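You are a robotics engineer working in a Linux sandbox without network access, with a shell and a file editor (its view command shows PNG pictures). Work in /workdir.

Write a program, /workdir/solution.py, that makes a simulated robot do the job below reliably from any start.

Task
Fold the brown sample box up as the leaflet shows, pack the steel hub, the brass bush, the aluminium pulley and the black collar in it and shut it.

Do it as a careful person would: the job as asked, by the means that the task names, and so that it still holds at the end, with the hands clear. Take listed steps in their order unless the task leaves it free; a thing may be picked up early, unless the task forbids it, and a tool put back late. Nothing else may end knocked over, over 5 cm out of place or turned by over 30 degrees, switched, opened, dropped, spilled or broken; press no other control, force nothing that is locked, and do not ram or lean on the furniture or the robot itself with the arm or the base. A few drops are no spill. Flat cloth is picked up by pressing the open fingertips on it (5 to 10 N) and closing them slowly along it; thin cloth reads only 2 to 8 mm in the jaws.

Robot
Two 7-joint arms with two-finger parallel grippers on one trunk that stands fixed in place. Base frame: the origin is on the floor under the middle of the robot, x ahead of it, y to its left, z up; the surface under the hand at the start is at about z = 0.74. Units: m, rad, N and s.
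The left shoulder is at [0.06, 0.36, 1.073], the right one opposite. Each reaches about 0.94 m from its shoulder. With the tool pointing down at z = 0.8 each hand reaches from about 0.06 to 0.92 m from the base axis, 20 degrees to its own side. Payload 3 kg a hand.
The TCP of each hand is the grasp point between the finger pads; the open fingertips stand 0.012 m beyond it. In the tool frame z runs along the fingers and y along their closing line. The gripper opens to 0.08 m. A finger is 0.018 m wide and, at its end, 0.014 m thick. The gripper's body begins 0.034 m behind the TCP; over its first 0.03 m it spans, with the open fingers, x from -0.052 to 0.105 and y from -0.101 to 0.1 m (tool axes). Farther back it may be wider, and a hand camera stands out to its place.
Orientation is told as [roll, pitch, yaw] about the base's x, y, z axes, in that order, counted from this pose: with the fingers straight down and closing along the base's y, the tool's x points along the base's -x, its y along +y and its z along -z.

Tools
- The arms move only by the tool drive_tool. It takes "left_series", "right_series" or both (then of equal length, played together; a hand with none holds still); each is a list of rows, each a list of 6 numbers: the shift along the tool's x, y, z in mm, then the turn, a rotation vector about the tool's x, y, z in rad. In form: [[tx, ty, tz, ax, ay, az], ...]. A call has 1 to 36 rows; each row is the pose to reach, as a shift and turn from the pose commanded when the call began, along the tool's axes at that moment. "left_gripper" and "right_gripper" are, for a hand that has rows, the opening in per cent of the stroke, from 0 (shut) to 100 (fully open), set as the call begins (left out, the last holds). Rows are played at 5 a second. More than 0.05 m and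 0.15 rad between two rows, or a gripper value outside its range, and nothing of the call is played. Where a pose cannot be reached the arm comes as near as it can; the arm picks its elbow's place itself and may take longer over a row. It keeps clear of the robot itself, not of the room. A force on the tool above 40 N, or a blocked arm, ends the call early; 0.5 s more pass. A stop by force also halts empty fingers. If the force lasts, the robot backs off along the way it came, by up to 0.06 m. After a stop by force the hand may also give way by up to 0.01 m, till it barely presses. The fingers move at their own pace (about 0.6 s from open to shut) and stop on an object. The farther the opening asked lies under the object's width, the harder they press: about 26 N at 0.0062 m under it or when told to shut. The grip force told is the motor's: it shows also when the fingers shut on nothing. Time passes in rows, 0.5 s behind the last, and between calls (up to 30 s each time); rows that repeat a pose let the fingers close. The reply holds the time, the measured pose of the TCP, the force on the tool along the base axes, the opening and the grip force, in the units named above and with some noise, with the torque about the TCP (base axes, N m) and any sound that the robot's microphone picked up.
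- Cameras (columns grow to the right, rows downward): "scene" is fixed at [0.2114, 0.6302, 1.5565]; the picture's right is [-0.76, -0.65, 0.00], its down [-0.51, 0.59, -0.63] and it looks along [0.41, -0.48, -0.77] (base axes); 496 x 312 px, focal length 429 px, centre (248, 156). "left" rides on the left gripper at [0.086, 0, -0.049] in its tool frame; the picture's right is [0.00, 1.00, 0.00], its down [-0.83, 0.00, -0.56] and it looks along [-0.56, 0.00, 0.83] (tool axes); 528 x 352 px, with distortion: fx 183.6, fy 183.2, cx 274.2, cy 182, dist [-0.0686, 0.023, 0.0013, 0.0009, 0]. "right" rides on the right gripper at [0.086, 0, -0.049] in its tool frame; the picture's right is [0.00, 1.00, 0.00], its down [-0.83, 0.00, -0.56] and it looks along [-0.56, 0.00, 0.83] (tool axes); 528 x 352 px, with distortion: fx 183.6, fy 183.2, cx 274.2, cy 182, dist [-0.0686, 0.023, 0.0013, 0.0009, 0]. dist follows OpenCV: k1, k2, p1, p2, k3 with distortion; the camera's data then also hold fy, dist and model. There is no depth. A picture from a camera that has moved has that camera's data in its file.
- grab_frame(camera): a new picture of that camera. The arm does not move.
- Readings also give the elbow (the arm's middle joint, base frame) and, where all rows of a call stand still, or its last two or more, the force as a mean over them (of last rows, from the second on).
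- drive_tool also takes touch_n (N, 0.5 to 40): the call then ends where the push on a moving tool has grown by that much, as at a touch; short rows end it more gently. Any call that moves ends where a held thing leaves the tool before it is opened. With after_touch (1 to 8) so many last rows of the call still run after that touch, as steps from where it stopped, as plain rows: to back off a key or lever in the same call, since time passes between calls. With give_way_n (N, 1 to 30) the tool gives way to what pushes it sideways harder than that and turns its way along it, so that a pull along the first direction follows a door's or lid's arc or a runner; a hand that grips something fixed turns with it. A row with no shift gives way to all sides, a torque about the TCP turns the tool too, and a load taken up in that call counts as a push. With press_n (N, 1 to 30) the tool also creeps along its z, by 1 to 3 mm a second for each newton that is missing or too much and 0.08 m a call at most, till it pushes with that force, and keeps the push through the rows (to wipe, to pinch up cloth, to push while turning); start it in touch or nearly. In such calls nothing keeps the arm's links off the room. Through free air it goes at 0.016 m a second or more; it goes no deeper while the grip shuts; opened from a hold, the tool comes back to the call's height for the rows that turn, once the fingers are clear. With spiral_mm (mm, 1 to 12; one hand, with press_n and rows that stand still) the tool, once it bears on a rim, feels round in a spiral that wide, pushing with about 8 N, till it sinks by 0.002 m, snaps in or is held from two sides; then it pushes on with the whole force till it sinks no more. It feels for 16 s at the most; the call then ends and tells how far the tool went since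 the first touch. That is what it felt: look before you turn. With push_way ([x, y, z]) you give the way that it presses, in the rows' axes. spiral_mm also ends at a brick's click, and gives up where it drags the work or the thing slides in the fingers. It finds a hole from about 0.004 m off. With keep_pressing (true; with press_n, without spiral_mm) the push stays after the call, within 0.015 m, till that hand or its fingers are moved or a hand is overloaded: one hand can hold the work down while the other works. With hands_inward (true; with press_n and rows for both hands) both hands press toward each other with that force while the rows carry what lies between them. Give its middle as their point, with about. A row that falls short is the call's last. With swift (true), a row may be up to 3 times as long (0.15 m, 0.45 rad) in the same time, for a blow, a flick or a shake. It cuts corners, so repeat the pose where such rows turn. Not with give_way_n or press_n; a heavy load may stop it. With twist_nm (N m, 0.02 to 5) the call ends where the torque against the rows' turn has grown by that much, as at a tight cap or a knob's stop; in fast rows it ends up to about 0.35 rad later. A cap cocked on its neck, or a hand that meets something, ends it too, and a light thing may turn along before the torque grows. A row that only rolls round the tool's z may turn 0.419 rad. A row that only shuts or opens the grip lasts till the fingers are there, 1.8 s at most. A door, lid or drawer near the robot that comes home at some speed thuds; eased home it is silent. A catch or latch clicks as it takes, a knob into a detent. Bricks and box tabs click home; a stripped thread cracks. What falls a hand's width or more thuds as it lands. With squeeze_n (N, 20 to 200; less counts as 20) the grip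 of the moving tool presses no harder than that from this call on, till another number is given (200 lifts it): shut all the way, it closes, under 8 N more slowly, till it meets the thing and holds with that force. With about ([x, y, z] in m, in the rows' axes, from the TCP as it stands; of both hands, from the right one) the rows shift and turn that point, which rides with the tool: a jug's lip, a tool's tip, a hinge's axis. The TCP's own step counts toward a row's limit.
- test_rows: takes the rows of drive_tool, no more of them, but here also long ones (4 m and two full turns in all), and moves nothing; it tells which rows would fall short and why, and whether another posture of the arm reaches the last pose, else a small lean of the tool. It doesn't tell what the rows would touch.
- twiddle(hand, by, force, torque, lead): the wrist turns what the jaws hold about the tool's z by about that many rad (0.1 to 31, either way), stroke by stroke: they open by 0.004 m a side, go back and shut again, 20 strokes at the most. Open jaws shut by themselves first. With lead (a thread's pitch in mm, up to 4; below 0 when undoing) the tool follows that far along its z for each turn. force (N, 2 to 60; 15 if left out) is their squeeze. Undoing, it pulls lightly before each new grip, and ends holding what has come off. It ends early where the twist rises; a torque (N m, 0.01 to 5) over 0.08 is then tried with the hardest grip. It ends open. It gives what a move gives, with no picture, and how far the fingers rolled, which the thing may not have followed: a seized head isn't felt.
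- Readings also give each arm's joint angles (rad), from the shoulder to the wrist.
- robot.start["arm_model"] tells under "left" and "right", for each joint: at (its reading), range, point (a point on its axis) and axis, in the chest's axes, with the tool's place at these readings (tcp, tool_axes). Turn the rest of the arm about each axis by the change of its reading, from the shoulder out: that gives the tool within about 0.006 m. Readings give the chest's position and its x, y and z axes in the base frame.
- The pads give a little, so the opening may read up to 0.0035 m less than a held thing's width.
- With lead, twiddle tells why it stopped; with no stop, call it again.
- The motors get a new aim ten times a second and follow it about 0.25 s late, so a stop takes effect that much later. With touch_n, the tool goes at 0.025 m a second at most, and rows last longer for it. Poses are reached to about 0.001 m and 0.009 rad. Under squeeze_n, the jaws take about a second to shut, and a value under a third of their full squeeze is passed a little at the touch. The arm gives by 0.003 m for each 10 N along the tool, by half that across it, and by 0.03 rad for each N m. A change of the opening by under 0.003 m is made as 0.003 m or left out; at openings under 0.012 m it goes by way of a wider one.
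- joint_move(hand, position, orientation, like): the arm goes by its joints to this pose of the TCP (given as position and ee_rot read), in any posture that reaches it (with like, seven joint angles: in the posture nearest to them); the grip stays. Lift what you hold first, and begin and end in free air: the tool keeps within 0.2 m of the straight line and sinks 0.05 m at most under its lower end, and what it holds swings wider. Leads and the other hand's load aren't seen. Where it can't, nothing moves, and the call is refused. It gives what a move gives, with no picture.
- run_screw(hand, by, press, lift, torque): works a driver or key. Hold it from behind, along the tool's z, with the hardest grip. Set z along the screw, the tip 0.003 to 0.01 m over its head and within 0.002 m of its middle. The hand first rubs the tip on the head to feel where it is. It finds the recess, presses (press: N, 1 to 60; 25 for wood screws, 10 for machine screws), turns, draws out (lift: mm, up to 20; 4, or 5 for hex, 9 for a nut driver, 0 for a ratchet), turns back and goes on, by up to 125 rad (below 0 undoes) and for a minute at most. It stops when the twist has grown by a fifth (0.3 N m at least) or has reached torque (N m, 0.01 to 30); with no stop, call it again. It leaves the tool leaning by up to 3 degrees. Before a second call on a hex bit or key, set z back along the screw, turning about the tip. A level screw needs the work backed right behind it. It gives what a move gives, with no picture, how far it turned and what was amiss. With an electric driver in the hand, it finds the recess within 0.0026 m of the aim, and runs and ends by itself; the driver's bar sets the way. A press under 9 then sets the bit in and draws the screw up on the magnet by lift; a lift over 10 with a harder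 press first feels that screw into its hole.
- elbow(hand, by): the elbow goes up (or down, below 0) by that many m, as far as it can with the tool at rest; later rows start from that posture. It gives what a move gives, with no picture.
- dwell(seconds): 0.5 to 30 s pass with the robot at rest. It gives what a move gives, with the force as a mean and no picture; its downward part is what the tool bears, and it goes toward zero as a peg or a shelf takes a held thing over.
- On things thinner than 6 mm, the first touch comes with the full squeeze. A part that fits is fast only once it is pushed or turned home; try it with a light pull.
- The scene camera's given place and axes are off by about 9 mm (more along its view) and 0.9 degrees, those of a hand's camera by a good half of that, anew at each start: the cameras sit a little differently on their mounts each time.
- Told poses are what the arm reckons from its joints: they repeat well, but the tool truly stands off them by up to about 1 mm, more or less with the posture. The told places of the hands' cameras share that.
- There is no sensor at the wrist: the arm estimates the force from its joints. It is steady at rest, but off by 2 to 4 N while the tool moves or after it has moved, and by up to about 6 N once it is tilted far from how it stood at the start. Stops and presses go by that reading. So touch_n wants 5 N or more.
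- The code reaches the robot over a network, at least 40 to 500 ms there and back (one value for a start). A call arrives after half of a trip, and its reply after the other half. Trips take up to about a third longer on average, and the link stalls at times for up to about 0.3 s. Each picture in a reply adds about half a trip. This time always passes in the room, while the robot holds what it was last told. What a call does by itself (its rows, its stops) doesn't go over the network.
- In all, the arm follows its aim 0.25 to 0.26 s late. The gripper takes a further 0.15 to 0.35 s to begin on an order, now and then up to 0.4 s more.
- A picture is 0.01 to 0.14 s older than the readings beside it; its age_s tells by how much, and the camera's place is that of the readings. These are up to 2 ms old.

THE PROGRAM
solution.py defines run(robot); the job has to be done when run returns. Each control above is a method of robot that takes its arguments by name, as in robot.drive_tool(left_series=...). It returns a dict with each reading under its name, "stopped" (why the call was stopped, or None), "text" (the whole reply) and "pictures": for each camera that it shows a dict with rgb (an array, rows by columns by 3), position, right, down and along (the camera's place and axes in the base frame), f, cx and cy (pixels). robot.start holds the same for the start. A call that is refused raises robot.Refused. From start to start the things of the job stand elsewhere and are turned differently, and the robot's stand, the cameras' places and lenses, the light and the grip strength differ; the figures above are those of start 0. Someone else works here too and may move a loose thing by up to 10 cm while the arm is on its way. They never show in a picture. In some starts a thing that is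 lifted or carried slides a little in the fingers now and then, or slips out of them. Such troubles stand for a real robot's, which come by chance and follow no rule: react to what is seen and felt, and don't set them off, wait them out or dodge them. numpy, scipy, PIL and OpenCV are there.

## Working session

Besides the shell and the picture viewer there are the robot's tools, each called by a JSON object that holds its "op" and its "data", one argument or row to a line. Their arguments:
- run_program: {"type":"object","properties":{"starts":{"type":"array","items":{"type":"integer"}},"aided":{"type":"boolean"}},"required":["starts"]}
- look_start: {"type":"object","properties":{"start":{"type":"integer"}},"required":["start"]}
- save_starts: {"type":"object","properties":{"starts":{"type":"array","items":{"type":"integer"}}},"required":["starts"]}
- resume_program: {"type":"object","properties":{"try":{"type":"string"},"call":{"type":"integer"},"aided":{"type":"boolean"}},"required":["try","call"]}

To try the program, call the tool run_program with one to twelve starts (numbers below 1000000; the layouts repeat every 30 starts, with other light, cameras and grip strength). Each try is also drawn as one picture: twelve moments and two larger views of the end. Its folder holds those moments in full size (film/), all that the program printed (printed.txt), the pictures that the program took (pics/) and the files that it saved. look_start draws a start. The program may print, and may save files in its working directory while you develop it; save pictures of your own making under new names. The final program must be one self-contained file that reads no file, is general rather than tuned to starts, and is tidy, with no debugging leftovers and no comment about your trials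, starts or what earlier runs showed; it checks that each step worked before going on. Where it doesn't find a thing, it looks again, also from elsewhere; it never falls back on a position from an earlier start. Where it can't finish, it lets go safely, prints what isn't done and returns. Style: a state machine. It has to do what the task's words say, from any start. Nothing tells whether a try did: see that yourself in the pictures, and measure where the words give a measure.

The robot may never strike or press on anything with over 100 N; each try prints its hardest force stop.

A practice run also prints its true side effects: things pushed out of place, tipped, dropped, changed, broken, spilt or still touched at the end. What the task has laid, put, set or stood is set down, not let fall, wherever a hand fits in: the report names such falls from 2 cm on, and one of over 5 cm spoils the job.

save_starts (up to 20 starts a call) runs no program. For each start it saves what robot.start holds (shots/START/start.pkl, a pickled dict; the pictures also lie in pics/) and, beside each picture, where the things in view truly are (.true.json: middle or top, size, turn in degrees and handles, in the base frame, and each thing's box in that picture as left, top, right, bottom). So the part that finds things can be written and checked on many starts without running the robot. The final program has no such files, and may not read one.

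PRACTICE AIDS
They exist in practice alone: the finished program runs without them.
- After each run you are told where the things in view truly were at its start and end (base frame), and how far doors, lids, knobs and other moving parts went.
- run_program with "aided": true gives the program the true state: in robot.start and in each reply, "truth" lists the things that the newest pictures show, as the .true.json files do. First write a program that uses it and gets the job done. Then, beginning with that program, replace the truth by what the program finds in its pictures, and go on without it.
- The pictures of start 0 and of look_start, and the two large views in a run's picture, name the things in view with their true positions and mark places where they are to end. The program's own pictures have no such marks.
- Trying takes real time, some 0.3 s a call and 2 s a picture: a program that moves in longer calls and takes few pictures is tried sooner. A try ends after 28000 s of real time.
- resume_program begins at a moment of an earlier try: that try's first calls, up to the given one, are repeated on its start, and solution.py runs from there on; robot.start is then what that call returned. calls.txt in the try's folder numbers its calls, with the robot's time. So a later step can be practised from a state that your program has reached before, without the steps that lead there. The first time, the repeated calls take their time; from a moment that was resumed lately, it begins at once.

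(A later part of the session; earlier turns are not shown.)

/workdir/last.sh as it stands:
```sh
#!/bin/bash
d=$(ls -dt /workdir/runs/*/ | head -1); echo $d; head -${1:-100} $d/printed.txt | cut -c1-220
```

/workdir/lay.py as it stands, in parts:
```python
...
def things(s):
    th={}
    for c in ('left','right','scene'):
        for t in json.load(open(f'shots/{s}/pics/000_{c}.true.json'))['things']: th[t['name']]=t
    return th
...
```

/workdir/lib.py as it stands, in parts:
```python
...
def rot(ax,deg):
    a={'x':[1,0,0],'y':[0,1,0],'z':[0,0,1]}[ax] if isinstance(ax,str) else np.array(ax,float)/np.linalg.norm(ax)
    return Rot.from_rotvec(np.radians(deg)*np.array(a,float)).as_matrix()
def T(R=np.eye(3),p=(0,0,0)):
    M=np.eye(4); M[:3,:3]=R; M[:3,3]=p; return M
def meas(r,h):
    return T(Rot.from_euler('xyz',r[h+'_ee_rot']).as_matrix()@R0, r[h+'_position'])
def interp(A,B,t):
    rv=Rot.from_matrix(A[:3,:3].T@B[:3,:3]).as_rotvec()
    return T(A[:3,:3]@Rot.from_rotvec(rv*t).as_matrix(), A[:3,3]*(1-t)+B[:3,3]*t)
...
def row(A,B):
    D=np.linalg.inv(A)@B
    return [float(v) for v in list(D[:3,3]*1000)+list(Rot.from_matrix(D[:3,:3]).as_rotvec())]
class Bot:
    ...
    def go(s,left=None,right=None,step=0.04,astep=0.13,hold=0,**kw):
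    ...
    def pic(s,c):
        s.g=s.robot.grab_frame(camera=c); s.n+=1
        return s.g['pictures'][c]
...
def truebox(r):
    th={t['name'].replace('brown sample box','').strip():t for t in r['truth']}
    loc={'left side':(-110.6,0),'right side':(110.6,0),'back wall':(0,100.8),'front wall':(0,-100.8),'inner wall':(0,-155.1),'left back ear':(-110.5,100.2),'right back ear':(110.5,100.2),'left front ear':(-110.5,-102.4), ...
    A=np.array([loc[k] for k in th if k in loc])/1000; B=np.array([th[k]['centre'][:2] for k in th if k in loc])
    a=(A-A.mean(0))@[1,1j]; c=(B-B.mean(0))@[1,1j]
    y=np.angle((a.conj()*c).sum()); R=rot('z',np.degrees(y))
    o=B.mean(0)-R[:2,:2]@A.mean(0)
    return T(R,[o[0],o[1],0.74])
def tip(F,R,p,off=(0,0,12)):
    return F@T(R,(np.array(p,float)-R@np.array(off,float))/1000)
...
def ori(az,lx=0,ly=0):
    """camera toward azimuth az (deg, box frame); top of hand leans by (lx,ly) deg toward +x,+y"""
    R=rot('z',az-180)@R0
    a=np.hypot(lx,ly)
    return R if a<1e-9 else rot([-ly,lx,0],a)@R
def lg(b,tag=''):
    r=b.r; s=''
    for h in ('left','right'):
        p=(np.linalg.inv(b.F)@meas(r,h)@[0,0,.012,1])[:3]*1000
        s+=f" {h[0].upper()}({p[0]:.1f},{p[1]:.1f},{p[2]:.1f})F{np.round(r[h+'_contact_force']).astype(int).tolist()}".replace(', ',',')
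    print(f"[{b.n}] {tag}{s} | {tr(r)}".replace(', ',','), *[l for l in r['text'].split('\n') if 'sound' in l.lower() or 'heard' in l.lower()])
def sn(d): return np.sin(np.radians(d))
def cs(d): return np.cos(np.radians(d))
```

{"op": "run_program", "data": {
  "starts": [13],
  "aided": true
}}

```text
start 13: the program ran to its end; ended at 8 s after 4 calls; force stops 0; side effects: none; picture: runs/024_start13/film.png
truly, at the start (base frame, m): brown sample box middle [0.508, 0.151, 0.741], turned 0.0 degrees; steel hub middle [0.575, -0.122, 0.75], turned 137.0 degrees; brown sample box inside top [0.508, 0.153, 0.743], turned 0.0 degrees; brass bush middle [0.431, -0.043, 0.75], turned -177.0 degrees; aluminium pulley middle [0.55, -0.251, 0.75], turned -21.0 degrees; black collar middle [0.46, -0.185, 0.748], turned 71.0 degrees; brown sample box back wall middle [0.508, 0.252, 0.741], turned to -0.0 degrees (shut 90.0, open 0.0); brown sample box right back ear middle [0.618, 0.252, 0.741], turned to 0.0 degrees (shut 90.0, open 0.0); brown sample box right side middle [0.619, 0.152, 0.741], turned to 0.0 degrees (shut 90.0, open 0.0); brown sample box lid middle [0.508, 0.348, 0.741], turned to 0.0 degrees (shut 90.0, open 0.0); brown sample box right lid wing middle [0.608, 0.351, 0.741], turned to 0.0 degrees (shut 90.0, open 0.0); brown sample box left back ear middle [0.398, 0.251, 0.741], turned to 0.0 degrees (shut 90.0, open 0.0); brown sample box left side middle [0.398, 0.151, 0.741], turned to 0.0 degrees (shut 90.0, open 0.0); brown sample box left lid wing middle [0.407, 0.35, 0.741], turned to 0.0 degrees (shut 90.0, open 0.0); brown sample box front wall middle [0.509, 0.051, 0.741], turned to -0.0 degrees (shut 90.0, open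 0.0); brown sample box right front ear middle [0.619, 0.049, 0.741], turned to -0.0 degrees (shut 90.0, open 0.0)
truly, at the end (base frame, m): brown sample box middle [0.508, 0.151, 0.741], turned 0.0 degrees; steel hub middle [0.575, -0.122, 0.75], turned 137.0 degrees; brown sample box inside top [0.508, 0.153, 0.743], turned 0.0 degrees; brass bush middle [0.431, -0.043, 0.75], turned -177.0 degrees; aluminium pulley middle [0.55, -0.251, 0.75], turned -21.0 degrees; black collar middle [0.46, -0.185, 0.748], turned 71.0 degrees; brown sample box left side middle [0.398, 0.151, 0.741], turned to 0.0 degrees (shut 90.0, open 0.0); brown sample box right side middle [0.619, 0.152, 0.741], turned to 0.0 degrees (shut 90.0, open 0.0); brown sample box back wall middle [0.508, 0.252, 0.741], turned to -0.0 degrees (shut 90.0, open 0.0); brown sample box front wall middle [0.509, 0.051, 0.741], turned to -0.0 degrees (shut 90.0, open 0.0); brown sample box left back ear middle [0.398, 0.251, 0.741], turned to 0.0 degrees (shut 90.0, open 0.0); brown sample box left front ear middle [0.398, 0.049, 0.741], turned to -0.0 degrees (shut 90.0, open 0.0); brown sample box right back ear middle [0.618, 0.252, 0.741], turned to 0.0 degrees (shut 90.0, open 0.0); brown sample box right front ear middle [0.619, 0.049, 0.741], turned to -0.0 degrees (shut 90.0, open 0.0); brown sample box wall top middle [0.509, 0.023, 0.741], turned to -0.0 degrees (shut 90.0, open 0.0); brown sample box inner wall middle [0.509, -0.004, 0.741], turned to 0.0 degrees (shut 90.0, open 0.0)
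truly, parts that move: brown sample box back wall turns from 90 (shut) to 0 (open) degrees: -0 at the start, -0 to -0 on the way, -0 at the end; brown sample box right back ear turns from 90 (shut) to 0 (open) degrees: 0 at the start, 0 to 0 on the way, 0 at the end; brown sample box right side turns from 90 (shut) to 0 (open) degrees: 0 at the start, 0 to 0 on the way, 0 at the end; brown sample box lid turns from 90 (shut) to 0 (open) degrees: 0 at the start, 0 to 0 on the way, 0 at the end; brown sample box right lid wing turns from 90 (shut) to 0 (open) degrees: 0 at the start, 0 to 0 on the way, 0 at the end; brown sample box left back ear turns from 90 (shut) to 0 (open) degrees: 0 at the start, 0 to 0 on the way, 0 at the end; brown sample box left side turns from 90 (shut) to 0 (open) degrees: 0 at the start, 0 to 0 on the way, 0 at the end; brown sample box left lid wing turns from 90 (shut) to 0 (open) degrees: 0 at the start, 0 to 0 on the way, 0 at the end
MISSED left 0.0371 0.014  [0.307, 0.197, 0.257, 2.78, -0.093, 0.218, 0.653]
```

```bash
cd /workdir && cat > solution.py <<'EOF'
import sys; sys.path.insert(0,'/workdir')
from lib import *
import re
def run(robot):
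    b=Bot(robot)
    first=True
    b.go(left=tip(T(),ori(180),[500,200,900]),right=tip(T(),ori(180),[500,-200,900]))
    for yaw in (0,-30,-60,-90):
      for y0 in (0.0,0.12):
        F=b.F=T(rot('z',yaw),[0.53,y0,0.74])
        def P(e): return dict(left=tip(F,ori(180),[-e,0,100]),right=tip(F,ori(0),[e,0,100]))
        if first: b.go(right=tip(F,ori(270),[150,-200,200]),left=P(160)['left']); first=False
        b.go(**P(160))
        a={h+'_series':[row(b.cmd[h],P(e)[h]) for e in range(155,40,-5)] for h in ('left','right')}
        r=robot.test_rows(**a)
        print(yaw,y0,r['text'][:420].replace('\n',' '))
EOF
```

```text
(no output)
```

{"op": "run_program", "data": {
  "starts": [24]
}}

```text
start 24: the program ran to its end; ended at 23 s after 18 calls; force stops 0; side effects: none; picture: runs/025_start24/film.png
truly, at the start (base frame, m): brown sample box middle [0.494, 0.268, 0.741], turned 144.0 degrees; steel hub middle [0.589, -0.207, 0.75], turned -152.0 degrees; brown sample box inside top [0.493, 0.266, 0.743], turned 144.0 degrees; brass bush middle [0.423, -0.154, 0.75], turned -126.0 degrees; aluminium pulley middle [0.794, -0.14, 0.75], turned -90.0 degrees; black collar middle [0.513, -0.145, 0.748], turned 125.0 degrees; brown sample box left side middle [0.584, 0.203, 0.741], turned to -0.0 degrees (shut 90.0, open 0.0); brown sample box left back ear middle [0.526, 0.122, 0.741], turned to 0.0 degrees (shut 90.0, open 0.0); brown sample box back wall middle [0.436, 0.186, 0.741], turned to -0.0 degrees (shut 90.0, open 0.0); brown sample box left front ear middle [0.644, 0.287, 0.741], turned to -0.0 degrees (shut 90.0, open 0.0); brown sample box front wall middle [0.553, 0.35, 0.741], turned to -0.0 degrees (shut 90.0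, open 0.0); brown sample box left lid wing middle [0.46, 0.047, 0.741], turned to 0.0 degrees (shut 90.0, open 0.0); brown sample box wall top middle [0.569, 0.372, 0.741], turned to -0.0 degrees (shut 90.0, open 0.0); brown sample box inner wall middle [0.584, 0.394, 0.741], turned to 0.0 degrees (shut 90.0, open 0.0); brown sample box right side middle [0.404, 0.332, 0.741], turned to 0.0 degrees (shut 90.0, open 0.0); brown sample box lid middle [0.38, 0.108, 0.741], turned to -0.0 degrees (shut 90.0, open 0.0)
truly, at the end (base frame, m): brown sample box middle [0.494, 0.268, 0.741], turned 144.0 degrees; steel hub middle [0.589, -0.207, 0.75], turned -152.0 degrees; brown sample box inside top [0.493, 0.266, 0.743], turned 144.0 degrees; brass bush middle [0.423, -0.154, 0.75], turned -126.0 degrees; aluminium pulley middle [0.794, -0.14, 0.75], turned -90.0 degrees; black collar middle [0.513, -0.145, 0.748], turned 125.0 degrees; brown sample box front wall middle [0.553, 0.35, 0.741], turned to -0.0 degrees (shut 90.0, open 0.0); brown sample box left side middle [0.584, 0.203, 0.741], turned to -0.0 degrees (shut 90.0, open 0.0); brown sample box wall top middle [0.569, 0.372, 0.741], turned to -0.0 degrees (shut 90.0, open 0.0); brown sample box left lid wing middle [0.46, 0.047, 0.741], turned to 0.0 degrees (shut 90.0, open 0.0); brown sample box left front ear middle [0.644, 0.287, 0.741], turned to -0.0 degrees (shut 90.0, open 0.0); brown sample box inner wall middle [0.584, 0.394, 0.741], turned to 0.0 degrees (shut 90.0, open 0.0); brown sample box back wall middle [0.436, 0.186, 0.741], turned to -0.0 degrees (shut 90.0, open 0.0); brown sample box right side middle [0.404, 0.332, 0.741], turned to 0.0 degrees (shut 90.0, open 0.0); brown sample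 box right front ear middle [0.464, 0.415, 0.741], turned to -0.0 degrees (shut 90.0, open 0.0); brown sample box left back ear middle [0.526, 0.122, 0.741], turned to 0.0 degrees (shut 90.0, open 0.0)
truly, parts that move: brown sample box left side turns from 90 (shut) to 0 (open) degrees: -0 at the start, -0 to -0 on the way, -0 at the end; brown sample box left back ear turns from 90 (shut) to 0 (open) degrees: 0 at the start, 0 to 0 on the way, 0 at the end; brown sample box back wall turns from 90 (shut) to 0 (open) degrees: -0 at the start, -0 to -0 on the way, -0 at the end; brown sample box left front ear turns from 90 (shut) to 0 (open) degrees: -0 at the start, -0 to -0 on the way, -0 at the end; brown sample box front wall turns from 90 (shut) to 0 (open) degrees: -0 at the start, -0 to -0 on the way, -0 at the end; brown sample box left lid wing turns from 90 (shut) to 0 (open) degrees: 0 at the start, 0 to 0 on the way, 0 at the end; brown sample box wall top turns from 90 (shut) to 0 (open) degrees: -0 at the start, -0 to -0 on the way, -0 at the end; brown sample box inner wall turns from 90 (shut) to 0 (open) degrees: 0 at the start, 0 to 0 on the way, 0 at the end
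0 0.0 every row is in reach
0 0.12 left hand would fall short: row 11 (row 11: the arm would meet the other arm; short by 0.005 m and 0.0 rad; no clear posture reaches the last pose from here; it does with the tool turned by [-0.262, 0.0, 0.0] rad about the base axes)
-30 0.0 left hand would fall short: row 14 (row 14: the arm would meet the other arm; short by 0.005 m and 0.0 rad; another posture of the arm reaches the last pose)
-30 0.12 left hand would fall short: row 16 (row 16: the arm would meet the other arm; short by 0.004 m and 0.0 rad; another posture of the arm reaches the last pose)
-60 0.0 every row is in reach
-60 0.12 every row is in reach
-90 0.0 every row is in reach
-90 0.12 every row is in reach
```

```bash
cd /workdir && cat > solution.py <<'EOF'
import sys; sys.path.insert(0,'/workdir')
from lib import *
import re
def run(robot):
    b=Bot(robot)
    first=True; out=[]
    b.go(left=tip(T(),ori(180),[500,200,900]),right=tip(T(),ori(180),[500,-200,900]))
    for yaw in (0,-20,-45,-90):
      for y0 in (-0.05,0.05,0.15):
        F=b.F=T(rot('z',yaw),[0.53,y0,0.74])
        def P(e): return dict(left=tip(F,ori(180),[-e,0,100]),right=tip(F,ori(0),[e,0,100]))
        if first: b.go(right=tip(F,ori(270),[150,-200,200]),left=P(160)['left']); first=False
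        b.go(**P(160)); s=f'{yaw} {y0}:'
        for h in ('left','right'):
            es=list(range(140,-70,-10))
            r=robot.test_rows(**{h+'_series':[row(b.cmd[h],P(e)[h]) for e in es]})
            m=re.search(r'row (\d+): (.*?);',r['text'])
            s+=f" {h} {160+es[int(m[1])-1]} {m[2][-14:]}" if m else f' {h} ok'
        print(s,b.r['left_elbow'],b.r['right_elbow'])
        out.append(b.r)
EOF
```

```text
(no output)
```

{"op": "run_program", "data": {
  "starts": [24],
  "aided": true
}}

```text
start 24: the program ran to its end; ended at 28 s after 38 calls; force stops 0; side effects: none; picture: runs/026_start24/film.png
truly, at the start (base frame, m): brown sample box middle [0.494, 0.268, 0.741], turned 144.0 degrees; steel hub middle [0.589, -0.207, 0.75], turned -152.0 degrees; brown sample box inside top [0.493, 0.266, 0.743], turned 144.0 degrees; brass bush middle [0.423, -0.154, 0.75], turned -126.0 degrees; aluminium pulley middle [0.794, -0.14, 0.75], turned -90.0 degrees; black collar middle [0.513, -0.145, 0.748], turned 125.0 degrees; brown sample box left side middle [0.584, 0.203, 0.741], turned to -0.0 degrees (shut 90.0, open 0.0); brown sample box left back ear middle [0.526, 0.122, 0.741], turned to 0.0 degrees (shut 90.0, open 0.0); brown sample box back wall middle [0.436, 0.186, 0.741], turned to -0.0 degrees (shut 90.0, open 0.0); brown sample box left front ear middle [0.644, 0.287, 0.741], turned to -0.0 degrees (shut 90.0, open 0.0); brown sample box front wall middle [0.553, 0.35, 0.741], turned to -0.0 degrees (shut 90.0, open 0.0); brown sample box left lid wing middle [0.46, 0.047, 0.741], turned to 0.0 degrees (shut 90.0, open 0.0); brown sample box wall top middle [0.569, 0.372, 0.741], turned to -0.0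 degrees (shut 90.0, open 0.0); brown sample box inner wall middle [0.584, 0.394, 0.741], turned to 0.0 degrees (shut 90.0, open 0.0); brown sample box right side middle [0.404, 0.332, 0.741], turned to 0.0 degrees (shut 90.0, open 0.0); brown sample box lid middle [0.38, 0.108, 0.741], turned to -0.0 degrees (shut 90.0, open 0.0)
truly, at the end (base frame, m): brown sample box middle [0.494, 0.268, 0.741], turned 144.0 degrees; steel hub middle [0.589, -0.207, 0.75], turned -152.0 degrees; brown sample box inside top [0.493, 0.266, 0.743], turned 144.0 degrees; brass bush middle [0.423, -0.154, 0.75], turned -126.0 degrees; aluminium pulley middle [0.794, -0.14, 0.75], turned -90.0 degrees; black collar middle [0.513, -0.145, 0.748], turned 125.0 degrees; brown sample box front wall middle [0.553, 0.35, 0.741], turned to -0.0 degrees (shut 90.0, open 0.0); brown sample box wall top middle [0.569, 0.372, 0.741], turned to -0.0 degrees (shut 90.0, open 0.0); brown sample box left lid wing middle [0.46, 0.047, 0.741], turned to 0.0 degrees (shut 90.0, open 0.0); brown sample box inner wall middle [0.584, 0.394, 0.741], turned to 0.0 degrees (shut 90.0, open 0.0); brown sample box left front ear middle [0.644, 0.287, 0.741], turned to -0.0 degrees (shut 90.0, open 0.0); brown sample box left side middle [0.584, 0.203, 0.741], turned to -0.0 degrees (shut 90.0, open 0.0); brown sample box right front ear middle [0.464, 0.415, 0.741], turned to -0.0 degrees (shut 90.0, open 0.0); brown sample box right side middle [0.404, 0.332, 0.741], turned to 0.0 degrees (shut 90.0, open 0.0); brown sample box left back ear middle [0.526, 0.122, 0.741], turned to 0.0 degrees (shut 90.0, open 0.0); brown sample box back wall middle [0.436, 0.186, 0.741], turned to -0.0 degrees (shut 90.0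, open 0.0)
truly, parts that move: brown sample box left side turns from 90 (shut) to 0 (open) degrees: -0 at the start, -0 to -0 on the way, -0 at the end; brown sample box left back ear turns from 90 (shut) to 0 (open) degrees: 0 at the start, 0 to 0 on the way, 0 at the end; brown sample box back wall turns from 90 (shut) to 0 (open) degrees: -0 at the start, -0 to -0 on the way, -0 at the end; brown sample box left front ear turns from 90 (shut) to 0 (open) degrees: -0 at the start, -0 to -0 on the way, -0 at the end; brown sample box front wall turns from 90 (shut) to 0 (open) degrees: -0 at the start, -0 to -0 on the way, -0 at the end; brown sample box left lid wing turns from 90 (shut) to 0 (open) degrees: 0 at the start, 0 to 0 on the way, 0 at the end; brown sample box wall top turns from 90 (shut) to 0 (open) degrees: -0 at the start, -0 to -0 on the way, -0 at the end; brown sample box inner wall turns from 90 (shut) to 0 (open) degrees: 0 at the start, 0 to 0 on the way, 0 at the end
0 -0.05: left 230  the other arm right 160  the other arm [0.183, 0.245, 1.3518] [0.33, -0.2918, 1.244]
0 0.05: left 220  the other arm right 140  the other arm [0.1542, 0.2851, 1.3769] [0.3368, -0.2379, 1.196]
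0 0.15: left 240  the other arm right 240  the other arm [0.1209, 0.316, 1.3911] [0.3131, -0.1541, 1.0658]
-20 -0.05: left 250  the other arm right ok [0.1741, 0.268, 1.3651] [0.272, -0.2072, 1.268]
-20 0.05: left 230  the other arm right ok [0.1419, 0.3019, 1.384] [0.275, -0.173, 1.2331]
-20 0.15: left 210  the other arm right ok [0.113, 0.3289, 1.3939] [0.287, -0.148, 1.175]
-45 -0.05: left 210  the other arm right ok [0.177, 0.287, 1.369] [0.2471, -0.2171, 1.299]
-45 0.05: left 200  the other arm right ok [0.1489, 0.3159, 1.3841] [0.2449, -0.1831, 1.276]
-45 0.15: left 190  the other arm right ok [0.1289, 0.3401, 1.3922] [0.248, -0.151, 1.2381]
-90 -0.05: left 130  the other arm right ok [0.2298, 0.3008, 1.3461] [0.182, -0.239, 1.3509]
-90 0.05: left 100  the other arm right ok [0.2132, 0.3309, 1.36] [0.175, -0.2029, 1.335]
-90 0.15: left ok right 110  the other arm [0.2019, 0.3569, 1.3671] [0.1719, -0.1639, 1.3089]
```

```bash
cd /workdir
cat >> lib.py <<'EOF'
def thing(r,name):
    for t in r['truth']:
        if t['name']==name: return t
def truebox2(r):
    th={t['name'].replace('brown sample box','').strip():t for t in r['truth']}
    loc={'left side':(-86.5,0),'right side':(86.5,0),'back wall':(0,76.6),'front wall':(0,-76.6)}
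    A=[(0,0)]+[loc[k] for k in th if k in loc]; B=[th['']['centre'][:2]]+[th[k]['pivot'][:2] for k in th if k in loc]
    A=np.array(A)/1000; B=np.array(B)
    a=(A-A.mean(0))@[1,1j]; c=(B-B.mean(0))@[1,1j]
    y=np.angle((a.conj()*c).sum()+0.01*np.exp(1j*np.radians(th['']['yaw']))); R=rot('z',np.degrees(y))
    o=B.mean(0)-R[:2,:2]@A.mean(0)
    return T(R,[o[0],o[1],0.74])
W0=T(p=[0,0,0.74])
EOF
cat > steps.py <<'EOF'
from lib import *
def park(b,name,xy,az=180):
    p=np.array(thing(b.r,name)['centre'][:2])*1000
    b.go(right=[tip(W0,ori(az),[*p,60]),tip(W0,ori(az),[*p,8]),tip(W0,ori(az),[*p,4])],right_gripper=100)
    b.go(right=b.cmd['right'],right_gripper=0,squeeze_n=25,hold=5); print(name,b.r['right_width'])
    b.go(right=[tip(W0,ori(az),[*p,35]),tip(W0,ori(az),[*xy,35]),tip(W0,ori(az),[*xy,8]),tip(W0,ori(az),[*xy,6])])
    b.go(right=tip(W0,ori(az),[*xy,4]),step=0.001)
    b.go(right=b.cmd['right'],right_gripper=100,hold=2); b.go(right=tip(W0,ori(az),[*xy,60]))
def drag(b,G):
    F=truebox(b.r)
    def P(F,z): return tip(F,ori(270),[0,-100,z])
    b.go(left=[P(F,60),P(F,10),P(F,6)],left_gripper=100); b.go(left=P(F,2),step=0.001)
    b.go(left=P(F,-1),step=0.002)
    b.go(left=[P(interp(F,G,t),-1) for t in np.linspace(0,1,13)[1:]],step=0.02); lg(b,'drag')
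    b.go(left=[P(G,4),P(G,60)])
EOF
cat > solution.py <<'EOF'
import sys; sys.path.insert(0,'/workdir')
from steps import *
def run(robot):
    b=Bot(robot); b.F=W0
    park(b,'brass bush',(400,-290),270); park(b,'steel hub',(680,-270)); park(b,'black collar',(470,-300))
    b.go(right=tip(W0,ori(270),[550,-250,250]))
    b.pic('left'); b.r=robot.dwell(seconds=0.5)
    drag(b,T(rot('z',-30),[0.53,0.03,0.74]))
    b.go(left=tip(W0,ori(180),[520,150,280]))
    b.pic('left'); b.r=robot.dwell(seconds=0.5); lg(b,'end')
EOF
```

```text
(no output)
```

{"op": "run_program", "data": {
  "starts": [13],
  "aided": true
}}

```text
start 13: the program ran to its end; ended at 57 s after 29 calls; force stops 1, the hardest at 152 N; side effects: none; picture: runs/027_start13/film.png
truly, at the start (base frame, m): brown sample box middle [0.508, 0.151, 0.741], turned 0.0 degrees; steel hub middle [0.575, -0.122, 0.75], turned 137.0 degrees; brown sample box inside top [0.508, 0.153, 0.743], turned 0.0 degrees; brass bush middle [0.431, -0.043, 0.75], turned -177.0 degrees; aluminium pulley middle [0.55, -0.251, 0.75], turned -21.0 degrees; black collar middle [0.46, -0.185, 0.748], turned 71.0 degrees; brown sample box back wall middle [0.508, 0.252, 0.741], turned to -0.0 degrees (shut 90.0, open 0.0); brown sample box right back ear middle [0.618, 0.252, 0.741], turned to 0.0 degrees (shut 90.0, open 0.0); brown sample box right side middle [0.619, 0.152, 0.741], turned to 0.0 degrees (shut 90.0, open 0.0); brown sample box lid middle [0.508, 0.348, 0.741], turned to 0.0 degrees (shut 90.0, open 0.0); brown sample box right lid wing middle [0.608, 0.351, 0.741], turned to 0.0 degrees (shut 90.0, open 0.0); brown sample box left back ear middle [0.398, 0.251, 0.741],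 turned to 0.0 degrees (shut 90.0, open 0.0); brown sample box left side middle [0.398, 0.151, 0.741], turned to 0.0 degrees (shut 90.0, open 0.0); brown sample box left lid wing middle [0.407, 0.35, 0.741], turned to 0.0 degrees (shut 90.0, open 0.0); brown sample box front wall middle [0.509, 0.051, 0.741], turned to -0.0 degrees (shut 90.0, open 0.0); brown sample box right front ear middle [0.619, 0.049, 0.741], turned to -0.0 degrees (shut 90.0, open 0.0)
truly, at the end (base frame, m): brown sample box middle [0.522, 0.052, 0.742], turned -20.0 degrees; steel hub middle [0.68, -0.27, 0.75], turned 136.0 degrees; brown sample box inside top [0.523, 0.054, 0.743], turned -20.0 degrees; brass bush middle [0.399, -0.289, 0.75], turned -177.0 degrees; aluminium pulley middle [0.453, -0.223, 0.75], turned -19.0 degrees; black collar middle [0.46, -0.18, 0.748], turned 71.0 degrees; brown sample box back wall middle [0.557, 0.147, 0.741], turned to 0.0 degrees (shut 90.0, open 0.0); brown sample box left back ear middle [0.453, 0.184, 0.742], turned to 0.0 degrees (shut 90.0, open 0.0); brown sample box lid middle [0.59, 0.237, 0.741], turned to 0.0 degrees (shut 90.0, open 0.0); brown sample box right front ear middle [0.591, -0.082, 0.742], turned to 0.0 degrees (shut 90.0, open 0.0); brown sample box left side middle [0.418, 0.09, 0.742], turned to 0.0 degrees (shut 90.0, open 0.0); brown sample box inner wall middle [0.469, -0.093, 0.742], turned to 0.0 degrees (shut 90.0, open 0.0); brown sample box left lid wing middle [0.496, 0.274, 0.742], turned to 0.0 degrees (shut 90.0, open 0.0); brown sample box wall top middle [0.479, -0.068, 0.742], turned to -0.0 degrees (shut 90.0, open 0.0); brown sample box right back ear middle [0.661, 0.109, 0.742], turned to 0.0 degrees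 (shut 90.0, open 0.0); brown sample box right side middle [0.626, 0.015, 0.742], turned to 0.0 degrees (shut 90.0, open 0.0)
truly, parts that move: brown sample box back wall turns from 90 (shut) to 0 (open) degrees: -0 at the start, -0 to -0 on the way, 0 at the end; brown sample box right back ear turns from 90 (shut) to 0 (open) degrees: 0 at the start, 0 to 0 on the way, 0 at the end; brown sample box right side turns from 90 (shut) to 0 (open) degrees: 0 at the start, 0 to 0 on the way, 0 at the end; brown sample box lid turns from 90 (shut) to 0 (open) degrees: 0 at the start, 0 to 0 on the way, 0 at the end; brown sample box right lid wing turns from 90 (shut) to 0 (open) degrees: 0 at the start, 0 to 0 on the way, 0 at the end; brown sample box left back ear turns from 90 (shut) to 0 (open) degrees: 0 at the start, 0 to 0 on the way, 0 at the end; brown sample box left side turns from 90 (shut) to 0 (open) degrees: 0 at the start, 0 to 0 on the way, 0 at the end; brown sample box left lid wing turns from 90 (shut) to 0 (open) degrees: 0 at the start, 0 to 0 on the way, 0 at the end
brass bush 0.0317
steel hub 0.0461
STOPPED stopped in row 9 (right hand): the force on the tool passed its limit at 152 N (the readings are from after the stop); the commanded pose is now the measured one
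black collar 0.0
[24] drag L(482.0,-55.7,2.8)F[3,5,11] R(549.3,-250.5,249.4)F[-1,2,0] | box[0.523,0.053,0.742] y-20.0 t0
[27] end L(519.5,150.1,279.4)F[1,-1,-1] R(549.6,-250.6,249.1)F[-2,2,0] | box[0.522,0.052,0.742] y-20.0 t0
```

```bash
cd /workdir
cat > steps.py <<'EOF'
from lib import *
PARTS={'steel hub':24,'brass bush':16,'aluminium pulley':24,'black collar':20}
def parts(b):
    b.pic('right'); b.r=b.robot.dwell(seconds=0.5)
    return {n:np.array(thing(b.r,n)['centre'][:2])*1000 for n in PARTS if thing(b.r,n)}
def freeaz(P,name,p):
    best=None
    for az in range(180,360,15):
        d=np.array([-sn(az),cs(az)]); c=min([99]+[np.linalg.norm(p+s*d*k-q)-PARTS[n]-12 for n,q in P.items() if n!=name for s in(1,-1) for k in (30,47)])
        if best is None or min(c,15)>best[0]: best=(min(c,15),az)
    return best[1]
def park(b,name,xy):
    P=parts(b); p=P[name]; az=freeaz(P,name,p)
    b.go(right=tip(W0,ori(az),[*p,60]),right_gripper=100)
    P=parts(b); p=P[name]; az=freeaz(P,name,p)
    b.go(right=tip(W0,ori(az),[*p,35])); b.go(right=tip(W0,ori(az),[*p,4]),step=0.005)
    b.go(right=b.cmd['right'],right_gripper=0,squeeze_n=25,hold=5); print(name,b.r['right_width'])
    b.go(right=[tip(W0,ori(az),[*p,35]),tip(W0,ori(270),[*xy,35])]); b.go(right=tip(W0,ori(270),[*xy,7]),step=0.005)
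    b.go(right=tip(W0,ori(270),[*xy,4]),step=0.001)
    b.go(right=b.cmd['right'],right_gripper=75,hold=2); b.go(right=tip(W0,ori(270),[*xy,150]))
def drag(b,G):
    F=truebox(b.r)
    def P(F,z): return tip(F,ori(270),[0,-100,z])
    b.go(left=[P(F,60),P(F,10),P(F,6)],left_gripper=100); b.go(left=P(F,2),step=0.001)
    b.go(left=P(F,-1),step=0.002)
    b.go(left=[P(interp(F,G,t),-1) for t in np.linspace(0,1,13)[1:]],step=0.02); lg(b,'drag')
    b.go(left=[P(G,4),P(G,60)])
def look(b):
    b.pic('left'); b.r=b.robot.dwell(seconds=0.5)
EOF
cat > solution.py <<'EOF'
import sys; sys.path.insert(0,'/workdir')
from steps import *
def run(robot):
    b=Bot(robot); b.F=W0
    b.go(right=tip(W0,ori(180),[520,-180,250]))
    for n,xy in (('steel hub',(700,-330)),('brass bush',(620,-330)),('black collar',(400,-330))): park(b,n,xy)
    b.go(right=tip(W0,ori(270),[550,-250,250]))
    print(parts(b))
    look(b)
    drag(b,T(rot('z',-42),[0.53,0.02,0.74]))
    b.go(left=tip(W0,ori(180),[520,150,280]))
    look(b); lg(b,'end')
EOF
```

```text
(no output)
```

{"op": "run_program", "data": {
  "starts": [13],
  "aided": true
}}

```text
start 13: the program ran to its end; ended at 84 s after 53 calls; force stops 0; side effects: none; picture: runs/028_start13/film.png
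truly, at the start (base frame, m): brown sample box middle [0.508, 0.151, 0.741], turned 0.0 degrees; steel hub middle [0.575, -0.122, 0.75], turned 137.0 degrees; brown sample box inside top [0.508, 0.153, 0.743], turned 0.0 degrees; brass bush middle [0.431, -0.043, 0.75], turned -177.0 degrees; aluminium pulley middle [0.55, -0.251, 0.75], turned -21.0 degrees; black collar middle [0.46, -0.185, 0.748], turned 71.0 degrees; brown sample box back wall middle [0.508, 0.252, 0.741], turned to -0.0 degrees (shut 90.0, open 0.0); brown sample box right back ear middle [0.618, 0.252, 0.741], turned to 0.0 degrees (shut 90.0, open 0.0); brown sample box right side middle [0.619, 0.152, 0.741], turned to 0.0 degrees (shut 90.0, open 0.0); brown sample box lid middle [0.508, 0.348, 0.741], turned to 0.0 degrees (shut 90.0, open 0.0); brown sample box right lid wing middle [0.608, 0.351, 0.741], turned to 0.0 degrees (shut 90.0, open 0.0); brown sample box left back ear middle [0.398, 0.251, 0.741], turned to 0.0 degrees (shut 90.0, open 0.0); brown sample box left side middle [0.398, 0.151, 0.741], turned to 0.0 degrees (shut 90.0, open 0.0); brown sample box left lid wing middle [0.407, 0.35, 0.741], turned to 0.0 degrees (shut 90.0, open 0.0); brown sample box front wall middle [0.509, 0.051, 0.741], turned to -0.0 degrees (shut 90.0, open 0.0); brown sample box right front ear middle [0.619, 0.049, 0.741], turned to -0.0 degrees (shut 90.0, open 0.0)
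truly, at the end (base frame, m): brown sample box middle [0.52, 0.053, 0.742], turned -25.0 degrees; steel hub middle [0.699, -0.329, 0.75], turned -134.0 degrees; brown sample box inside top [0.521, 0.054, 0.743], turned -25.0 degrees; brass bush middle [0.619, -0.329, 0.75], turned -82.0 degrees; aluminium pulley middle [0.55, -0.251, 0.75], turned -21.0 degrees; black collar middle [0.399, -0.329, 0.748], turned 161.0 degrees; brown sample box back wall middle [0.562, 0.144, 0.742], turned to -0.0 degrees (shut 90.0, open 0.0); brown sample box left back ear middle [0.461, 0.19, 0.742], turned to 0.0 degrees (shut 90.0, open 0.0); brown sample box right front ear middle [0.578, -0.086, 0.742], turned to 0.0 degrees (shut 90.0, open 0.0); brown sample box left side middle [0.42, 0.099, 0.742], turned to 0.0 degrees (shut 90.0, open 0.0); brown sample box lid middle [0.602, 0.231, 0.741], turned to 0.0 degrees (shut 90.0, open 0.0); brown sample box left lid wing middle [0.512, 0.276, 0.742], turned to 0.0 degrees (shut 90.0, open 0.0); brown sample box inner wall middle [0.456, -0.088, 0.742], turned to 0.0 degrees (shut 90.0, open 0.0); brown sample box right back ear middle [0.662, 0.098, 0.742], turned to 0.0 degrees (shut 90.0, open 0.0); brown sample box wall top middle [0.467, -0.064, 0.741], turned to -0.0 degrees (shut 90.0, open 0.0); brown sample box right side middle [0.621, 0.007, 0.742], turned to 0.0 degrees (shut 90.0, open 0.0)
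truly, parts that move: brown sample box back wall turns from 90 (shut) to 0 (open) degrees: -0 at the start, -0 to -0 on the way, -0 at the end; brown sample box right back ear turns from 90 (shut) to 0 (open) degrees: 0 at the start, 0 to 0 on the way, 0 at the end; brown sample box right side turns from 90 (shut) to 0 (open) degrees: 0 at the start, 0 to 0 on the way, 0 at the end; brown sample box lid turns from 90 (shut) to 0 (open) degrees: 0 at the start, 0 to 0 on the way, 0 at the end; brown sample box right lid wing turns from 90 (shut) to 0 (open) degrees: 0 at the start, 0 to 0 on the way, 0 at the end; brown sample box left back ear turns from 90 (shut) to 0 (open) degrees: 0 at the start, 0 to 0 on the way, 0 at the end; brown sample box left side turns from 90 (shut) to 0 (open) degrees: 0 at the start, 0 to 0 on the way, 0 at the end; brown sample box left lid wing turns from 90 (shut) to 0 (open) degrees: 0 at the start, 0 to 0 on the way, 0 at the end
steel hub 0.0461
brass bush 0.0317
black collar 0.039
{'steel hub': array([ 699., -329.]), 'brass bush': array([ 619., -329.]), 'aluminium pulley': array([ 550., -251.]), 'black collar': array([ 399., -329.])}
[41] drag L(464.0,-53.9,2.8)F[2,3,10] R(549.7,-249.9,249.9)F[-1,2,1] | box[0.521,0.053,0.742] y-25.0 t0
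[44] end L(519.9,150.3,279.4)F[0,-1,-2] R(549.8,-249.8,249.8)F[-2,2,1] | box[0.52,0.053,0.742] y-25.0 t0
```

```bash
cd /workdir && cat > solution.py <<'EOF'
import sys; sys.path.insert(0,'/workdir')
from steps import *
def run(robot):
    b=Bot(robot); look(b)
    F=b.F=truebox(b.r)
    def W(e,z,lean): return tip(F,ori(180,lean),[-e,0,z],(-9,0,12))
    def Hd(z): return tip(F,ori(0,16),[45,0,z],(9,0,12))
    b.go(right=Hd(150),left=W(160,150,0),left_gripper=70,right_gripper=70)
    b.go(left=[W(138,20,4),W(138,8,4),W(138,4,4),W(138,3,4)],right=[Hd(25),Hd(12),Hd(7),Hd(6)])
    b.go(left=W(138,0,4),right=Hd(2),step=0.0007); b.go(right=Hd(-4),step=0.002); lg(b,'down')
    b.go(left=W(131,0,4),step=0.001); lg(b,'in')
    def arc(t,sq): return W(86.5+48.5*cs(t)+1.5*sn(t)-sq, 48.5*sn(t)+1.5*(1-cs(t))-0.3,4-t/10)
    for t in (8,16,25,35,50):
        b.go(left=[arc(t-4,4.5),arc(t,4.5)]); lg(b,f'arc {t}')
    if ang(b.r,'Ls')<15: return
    b.go(left=[W(105,37,-3),W(86,37,-5)],step=0.006); lg(b,'90')
    def over(t): return W(86.5+38*cs(t)+1.5*sn(t)-2,1.5+38*sn(t)-1.5*cs(t)-max(0,t-90)/30,-5-min(15,(t-90)/2))
    b.go(left=W(122,37,-5),step=0.006,hold=3); lg(b,'rest')
    b.go(left=[over(t) for t in (90,105,120)],step=0.006); lg(b,'120')
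    b.go(left=[over(105),over(90),W(110,37,-5)],step=0.006,hold=3); lg(b,'rest')
    b.go(left=[over(t) for t in (90,105,120)],step=0.006); b.r=robot.dwell(seconds=15); lg(b,'120 dwell')
    b.go(left=[over(105),over(90),W(110,37,-5)],step=0.006,hold=3); lg(b,'rest')
    b.go(left=[over(t) for t in (90,105,120,130,140)],step=0.006); lg(b,'140')
    b.go(left=[over(120),over(105),over(90),W(110,37,-5)],step=0.006,hold=3); lg(b,'rest')
    b.r=robot.dwell(seconds=30); lg(b,'rest 30')
EOF
```

```text
(no output)
```

{"op": "resume_program", "data": {
  "try": "028_start13",
  "call": 53,
  "aided": true
}}

```text
start 13: the program ran to its end; ended at 99 s after 11 calls; force stops 0; side effects: sample box is still touched; picture: runs/029_start13/film.png
truly, at the start (base frame, m): brown sample box middle [0.508, 0.151, 0.741], turned 0.0 degrees; steel hub middle [0.575, -0.122, 0.75], turned 137.0 degrees; brown sample box inside top [0.508, 0.153, 0.743], turned 0.0 degrees; brass bush middle [0.431, -0.043, 0.75], turned -177.0 degrees; aluminium pulley middle [0.55, -0.251, 0.75], turned -21.0 degrees; black collar middle [0.46, -0.185, 0.748], turned 71.0 degrees; brown sample box back wall middle [0.508, 0.252, 0.741], turned to -0.0 degrees (shut 90.0, open 0.0); brown sample box right back ear middle [0.618, 0.252, 0.741], turned to 0.0 degrees (shut 90.0, open 0.0); brown sample box right side middle [0.619, 0.152, 0.741], turned to 0.0 degrees (shut 90.0, open 0.0); brown sample box lid middle [0.508, 0.348, 0.741], turned to 0.0 degrees (shut 90.0, open 0.0); brown sample box right lid wing middle [0.608, 0.351, 0.741], turned to 0.0 degrees (shut 90.0, open 0.0); brown sample box left back ear middle [0.398, 0.251, 0.741], turned to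 0.0 degrees (shut 90.0, open 0.0); brown sample box left side middle [0.398, 0.151, 0.741], turned to 0.0 degrees (shut 90.0, open 0.0); brown sample box left lid wing middle [0.407, 0.35, 0.741], turned to 0.0 degrees (shut 90.0, open 0.0); brown sample box front wall middle [0.509, 0.051, 0.741], turned to -0.0 degrees (shut 90.0, open 0.0); brown sample box right front ear middle [0.619, 0.049, 0.741], turned to -0.0 degrees (shut 90.0, open 0.0)
truly, at the end (base frame, m): brown sample box middle [0.521, 0.053, 0.741], turned -25.0 degrees; steel hub middle [0.699, -0.329, 0.75], turned -134.0 degrees; brown sample box inside top [0.522, 0.054, 0.743], turned -25.0 degrees; brass bush middle [0.619, -0.329, 0.75], turned -82.0 degrees; aluminium pulley middle [0.55, -0.251, 0.75], turned -21.0 degrees; brown sample box left side middle [0.42, 0.099, 0.742], turned to 0.0 degrees (shut 90.0, open 0.0); brown sample box right side middle [0.622, 0.007, 0.742], turned to 0.0 degrees (shut 90.0, open 0.0); brown sample box back wall middle [0.563, 0.144, 0.741], turned to 0.0 degrees (shut 90.0, open 0.0); brown sample box front wall middle [0.479, -0.039, 0.742], turned to 0.0 degrees (shut 90.0, open 0.0); brown sample box left front ear middle [0.378, 0.006, 0.742], turned to 0.0 degrees (shut 90.0, open 0.0); brown sample box left back ear middle [0.462, 0.19, 0.742], turned to 0.0 degrees (shut 90.0, open 0.0); brown sample box right back ear middle [0.663, 0.098, 0.742], turned to 0.0 degrees (shut 90.0, open 0.0); brown sample box right front ear middle [0.579, -0.086, 0.742], turned to 0.0 degrees (shut 90.0, open 0.0); brown sample box wall top middle [0.468, -0.064, 0.742], turned to -0.0 degrees (shut 90.0, open 0.0); brown sample box inner wall middle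 [0.456, -0.088, 0.742], turned to 0.0 degrees (shut 90.0, open 0.0); brown sample box lid middle [0.603, 0.231, 0.741], turned to -0.0 degrees (shut 90.0, open 0.0)
truly, parts that move: brown sample box back wall turns from 90 (shut) to 0 (open) degrees: -0 at the start, -0 to -0 on the way, 0 at the end; brown sample box right back ear turns from 90 (shut) to 0 (open) degrees: 0 at the start, 0 to 0 on the way, 0 at the end; brown sample box right side turns from 90 (shut) to 0 (open) degrees: 0 at the start, 0 to 0 on the way, 0 at the end; brown sample box lid turns from 90 (shut) to 0 (open) degrees: 0 at the start, 0 to 0 on the way, -0 at the end; brown sample box right lid wing turns from 90 (shut) to 0 (open) degrees: 0 at the start, 0 to 0 on the way, 0 at the end; brown sample box left back ear turns from 90 (shut) to 0 (open) degrees: 0 at the start, 0 to 0 on the way, 0 at the end; brown sample box left side turns from 90 (shut) to 0 (open) degrees: 0 at the start, 0 to 0 on the way, 0 at the end; brown sample box left lid wing turns from 90 (shut) to 0 (open) degrees: 0 at the start, 0 to 0 on the way, 0 at the end
[5] down L(-148.0,-0.6,1.2)F[1,-2,1] R(36.5,0.7,5.0)F[-5,1,14] | box[0.521,0.053,0.741] y-25.0 t0
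[6] in L(-148.0,-0.6,1.2)F[1,-2,1] R(36.5,0.8,5.0)F[-5,1,14] | box[0.521,0.053,0.741] y-25.0 t0
[7] arc 8 L(-147.4,-0.5,7.4)F[0,0,0] R(36.5,0.8,5.0)F[-4,1,13] | box[0.521,0.053,0.741] y-25.0 t0
[8] arc 16 L(-145.6,-0.1,14.4)F[0,-1,-1] R(36.5,0.8,5.0)F[-3,2,13] | box[0.521,0.053,0.741] y-25.0 t0
[9] arc 25 L(-146.0,-0.3,15.2)F[0,0,-1] R(36.6,0.8,5.0)F[-4,2,13] | box[0.521,0.053,0.741] y-25.0 t0
MISSED left 0.0188 0.037  [0.846, 0.354, -0.148, 2.615, 0.264, 0.23, 0.019]
```

```bash
cd /workdir && python -c "
import cv2,glob
f=sorted(glob.glob('runs/029_start13/film/*'))[-1]
im=cv2.imread(f); print(im.shape); cv2.imwrite('v/a.png',im)"
```

```text
(400, 640, 3)
```

View /workdir/v/a.png

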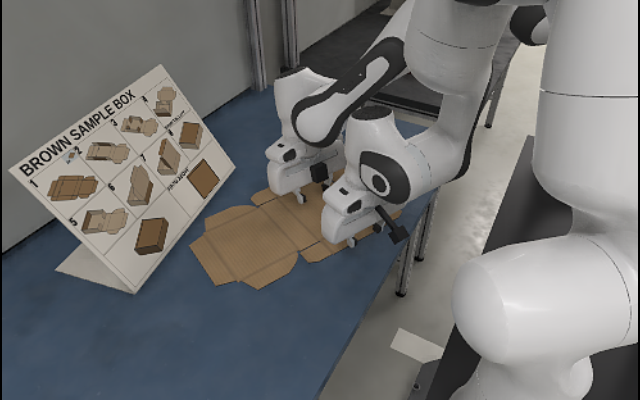

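```bash
cd /workdir && cat > kin.py <<'EOF'
import numpy as np,pickle
from scipy.spatial.transform import Rotation as Rot
AM=pickle.load(open('/workdir/shots/13/start.pkl','rb'))['arm_model']
def fk(h,q,am=AM):
    m=am[h]; R=np.eye(3); t=np.zeros(3); pts=[]; axs=[]
    for p,a,q0,qi in zip(m['point'],m['axis'],m['at'],q):
        p=np.array(p); a=np.array(a)/np.linalg.norm(a)
        pts.append(R@p+t); axs.append(R@a)
        Ri=Rot.from_rotvec(a*(qi-q0)).as_matrix()
        t=R@(p-Ri@p)+t; R=R@Ri
    return np.array(pts)+[0,0,1.073],np.array(axs),R@m['tcp']+t+[0,0,1.073],R@np.array(m['tool_axes']).T
def segd(a,b,c,d):
    s=np.linspace(0,1,41)[:,None]; P=a+(b-a)*s; Q=c+(d-c)*s
    D=np.linalg.norm(P[:,None]-Q[None],axis=-1); i=np.unravel_index(D.argmin(),D.shape); return D.min(),i[0]/40,i[1]/40
def segs(h,q):
    p,a,t,R=fk(h,q)
    return {'fore':(p[3],p[4]),'wr':(p[4],p[6]),'fl':(p[6]-R[:,2]*0.05,t-R[:,2]*0.1)}
EOF
cat > solution.py <<'EOF'
import sys; sys.path.insert(0,'/workdir')
from steps import *
from kin import *
def run(robot):
    b=Bot(robot)
    F=b.F=T(rot('z',-25),[0.52,0.053,0.74])
    def rep(tag):
        r=b.r; A=segs('left',r['left_joint angles']); B=segs('right',r['right_joint angles'])
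        d=sorted((round(segd(*A[i],*B[j])[0],3),i,j,*segd(*A[i],*B[j])[1:]) for i in A for j in B)
        x=(np.linalg.inv(F)@meas(r,'left'))[0,3]
        print(tag,round(x*1000),[tuple(map(str,k)) for k in d[:2]],r['right_elbow'],r['left_elbow'])
    def tryl(tag,xr,lr,ll):
        b.go(left=tip(F,ori(180,ll),[-200,0,60])); b.go(right=tip(F,ori(0,lr),[xr,0,60]))
        if 'E' in tag: b.r=robot.elbow(hand='right',by=0.2)
        try: b.go(left=tip(F,ori(180,ll),[xr-112,0,60]),step=0.01)
        except SystemExit: pass
        rep(tag); b.cmd['left']=meas(b.r,'left')
        b.go(left=tip(F,ori(180,ll),[-200,0,60]))
    b.go(right=tip(F,ori(0),[100,0,150]),left=tip(F,ori(180),[-200,0,150]))
    tryl('a',36,16,0); tryl('b',36,0,0); tryl('c',36,0,-15); tryl('d',100,0,0)
    tryl('E a',36,16,0); tryl('E b',36,0,0); tryl('E d',100,0,0); tryl('E e',60,15,-15)
EOF
```

```text
(no output)
```

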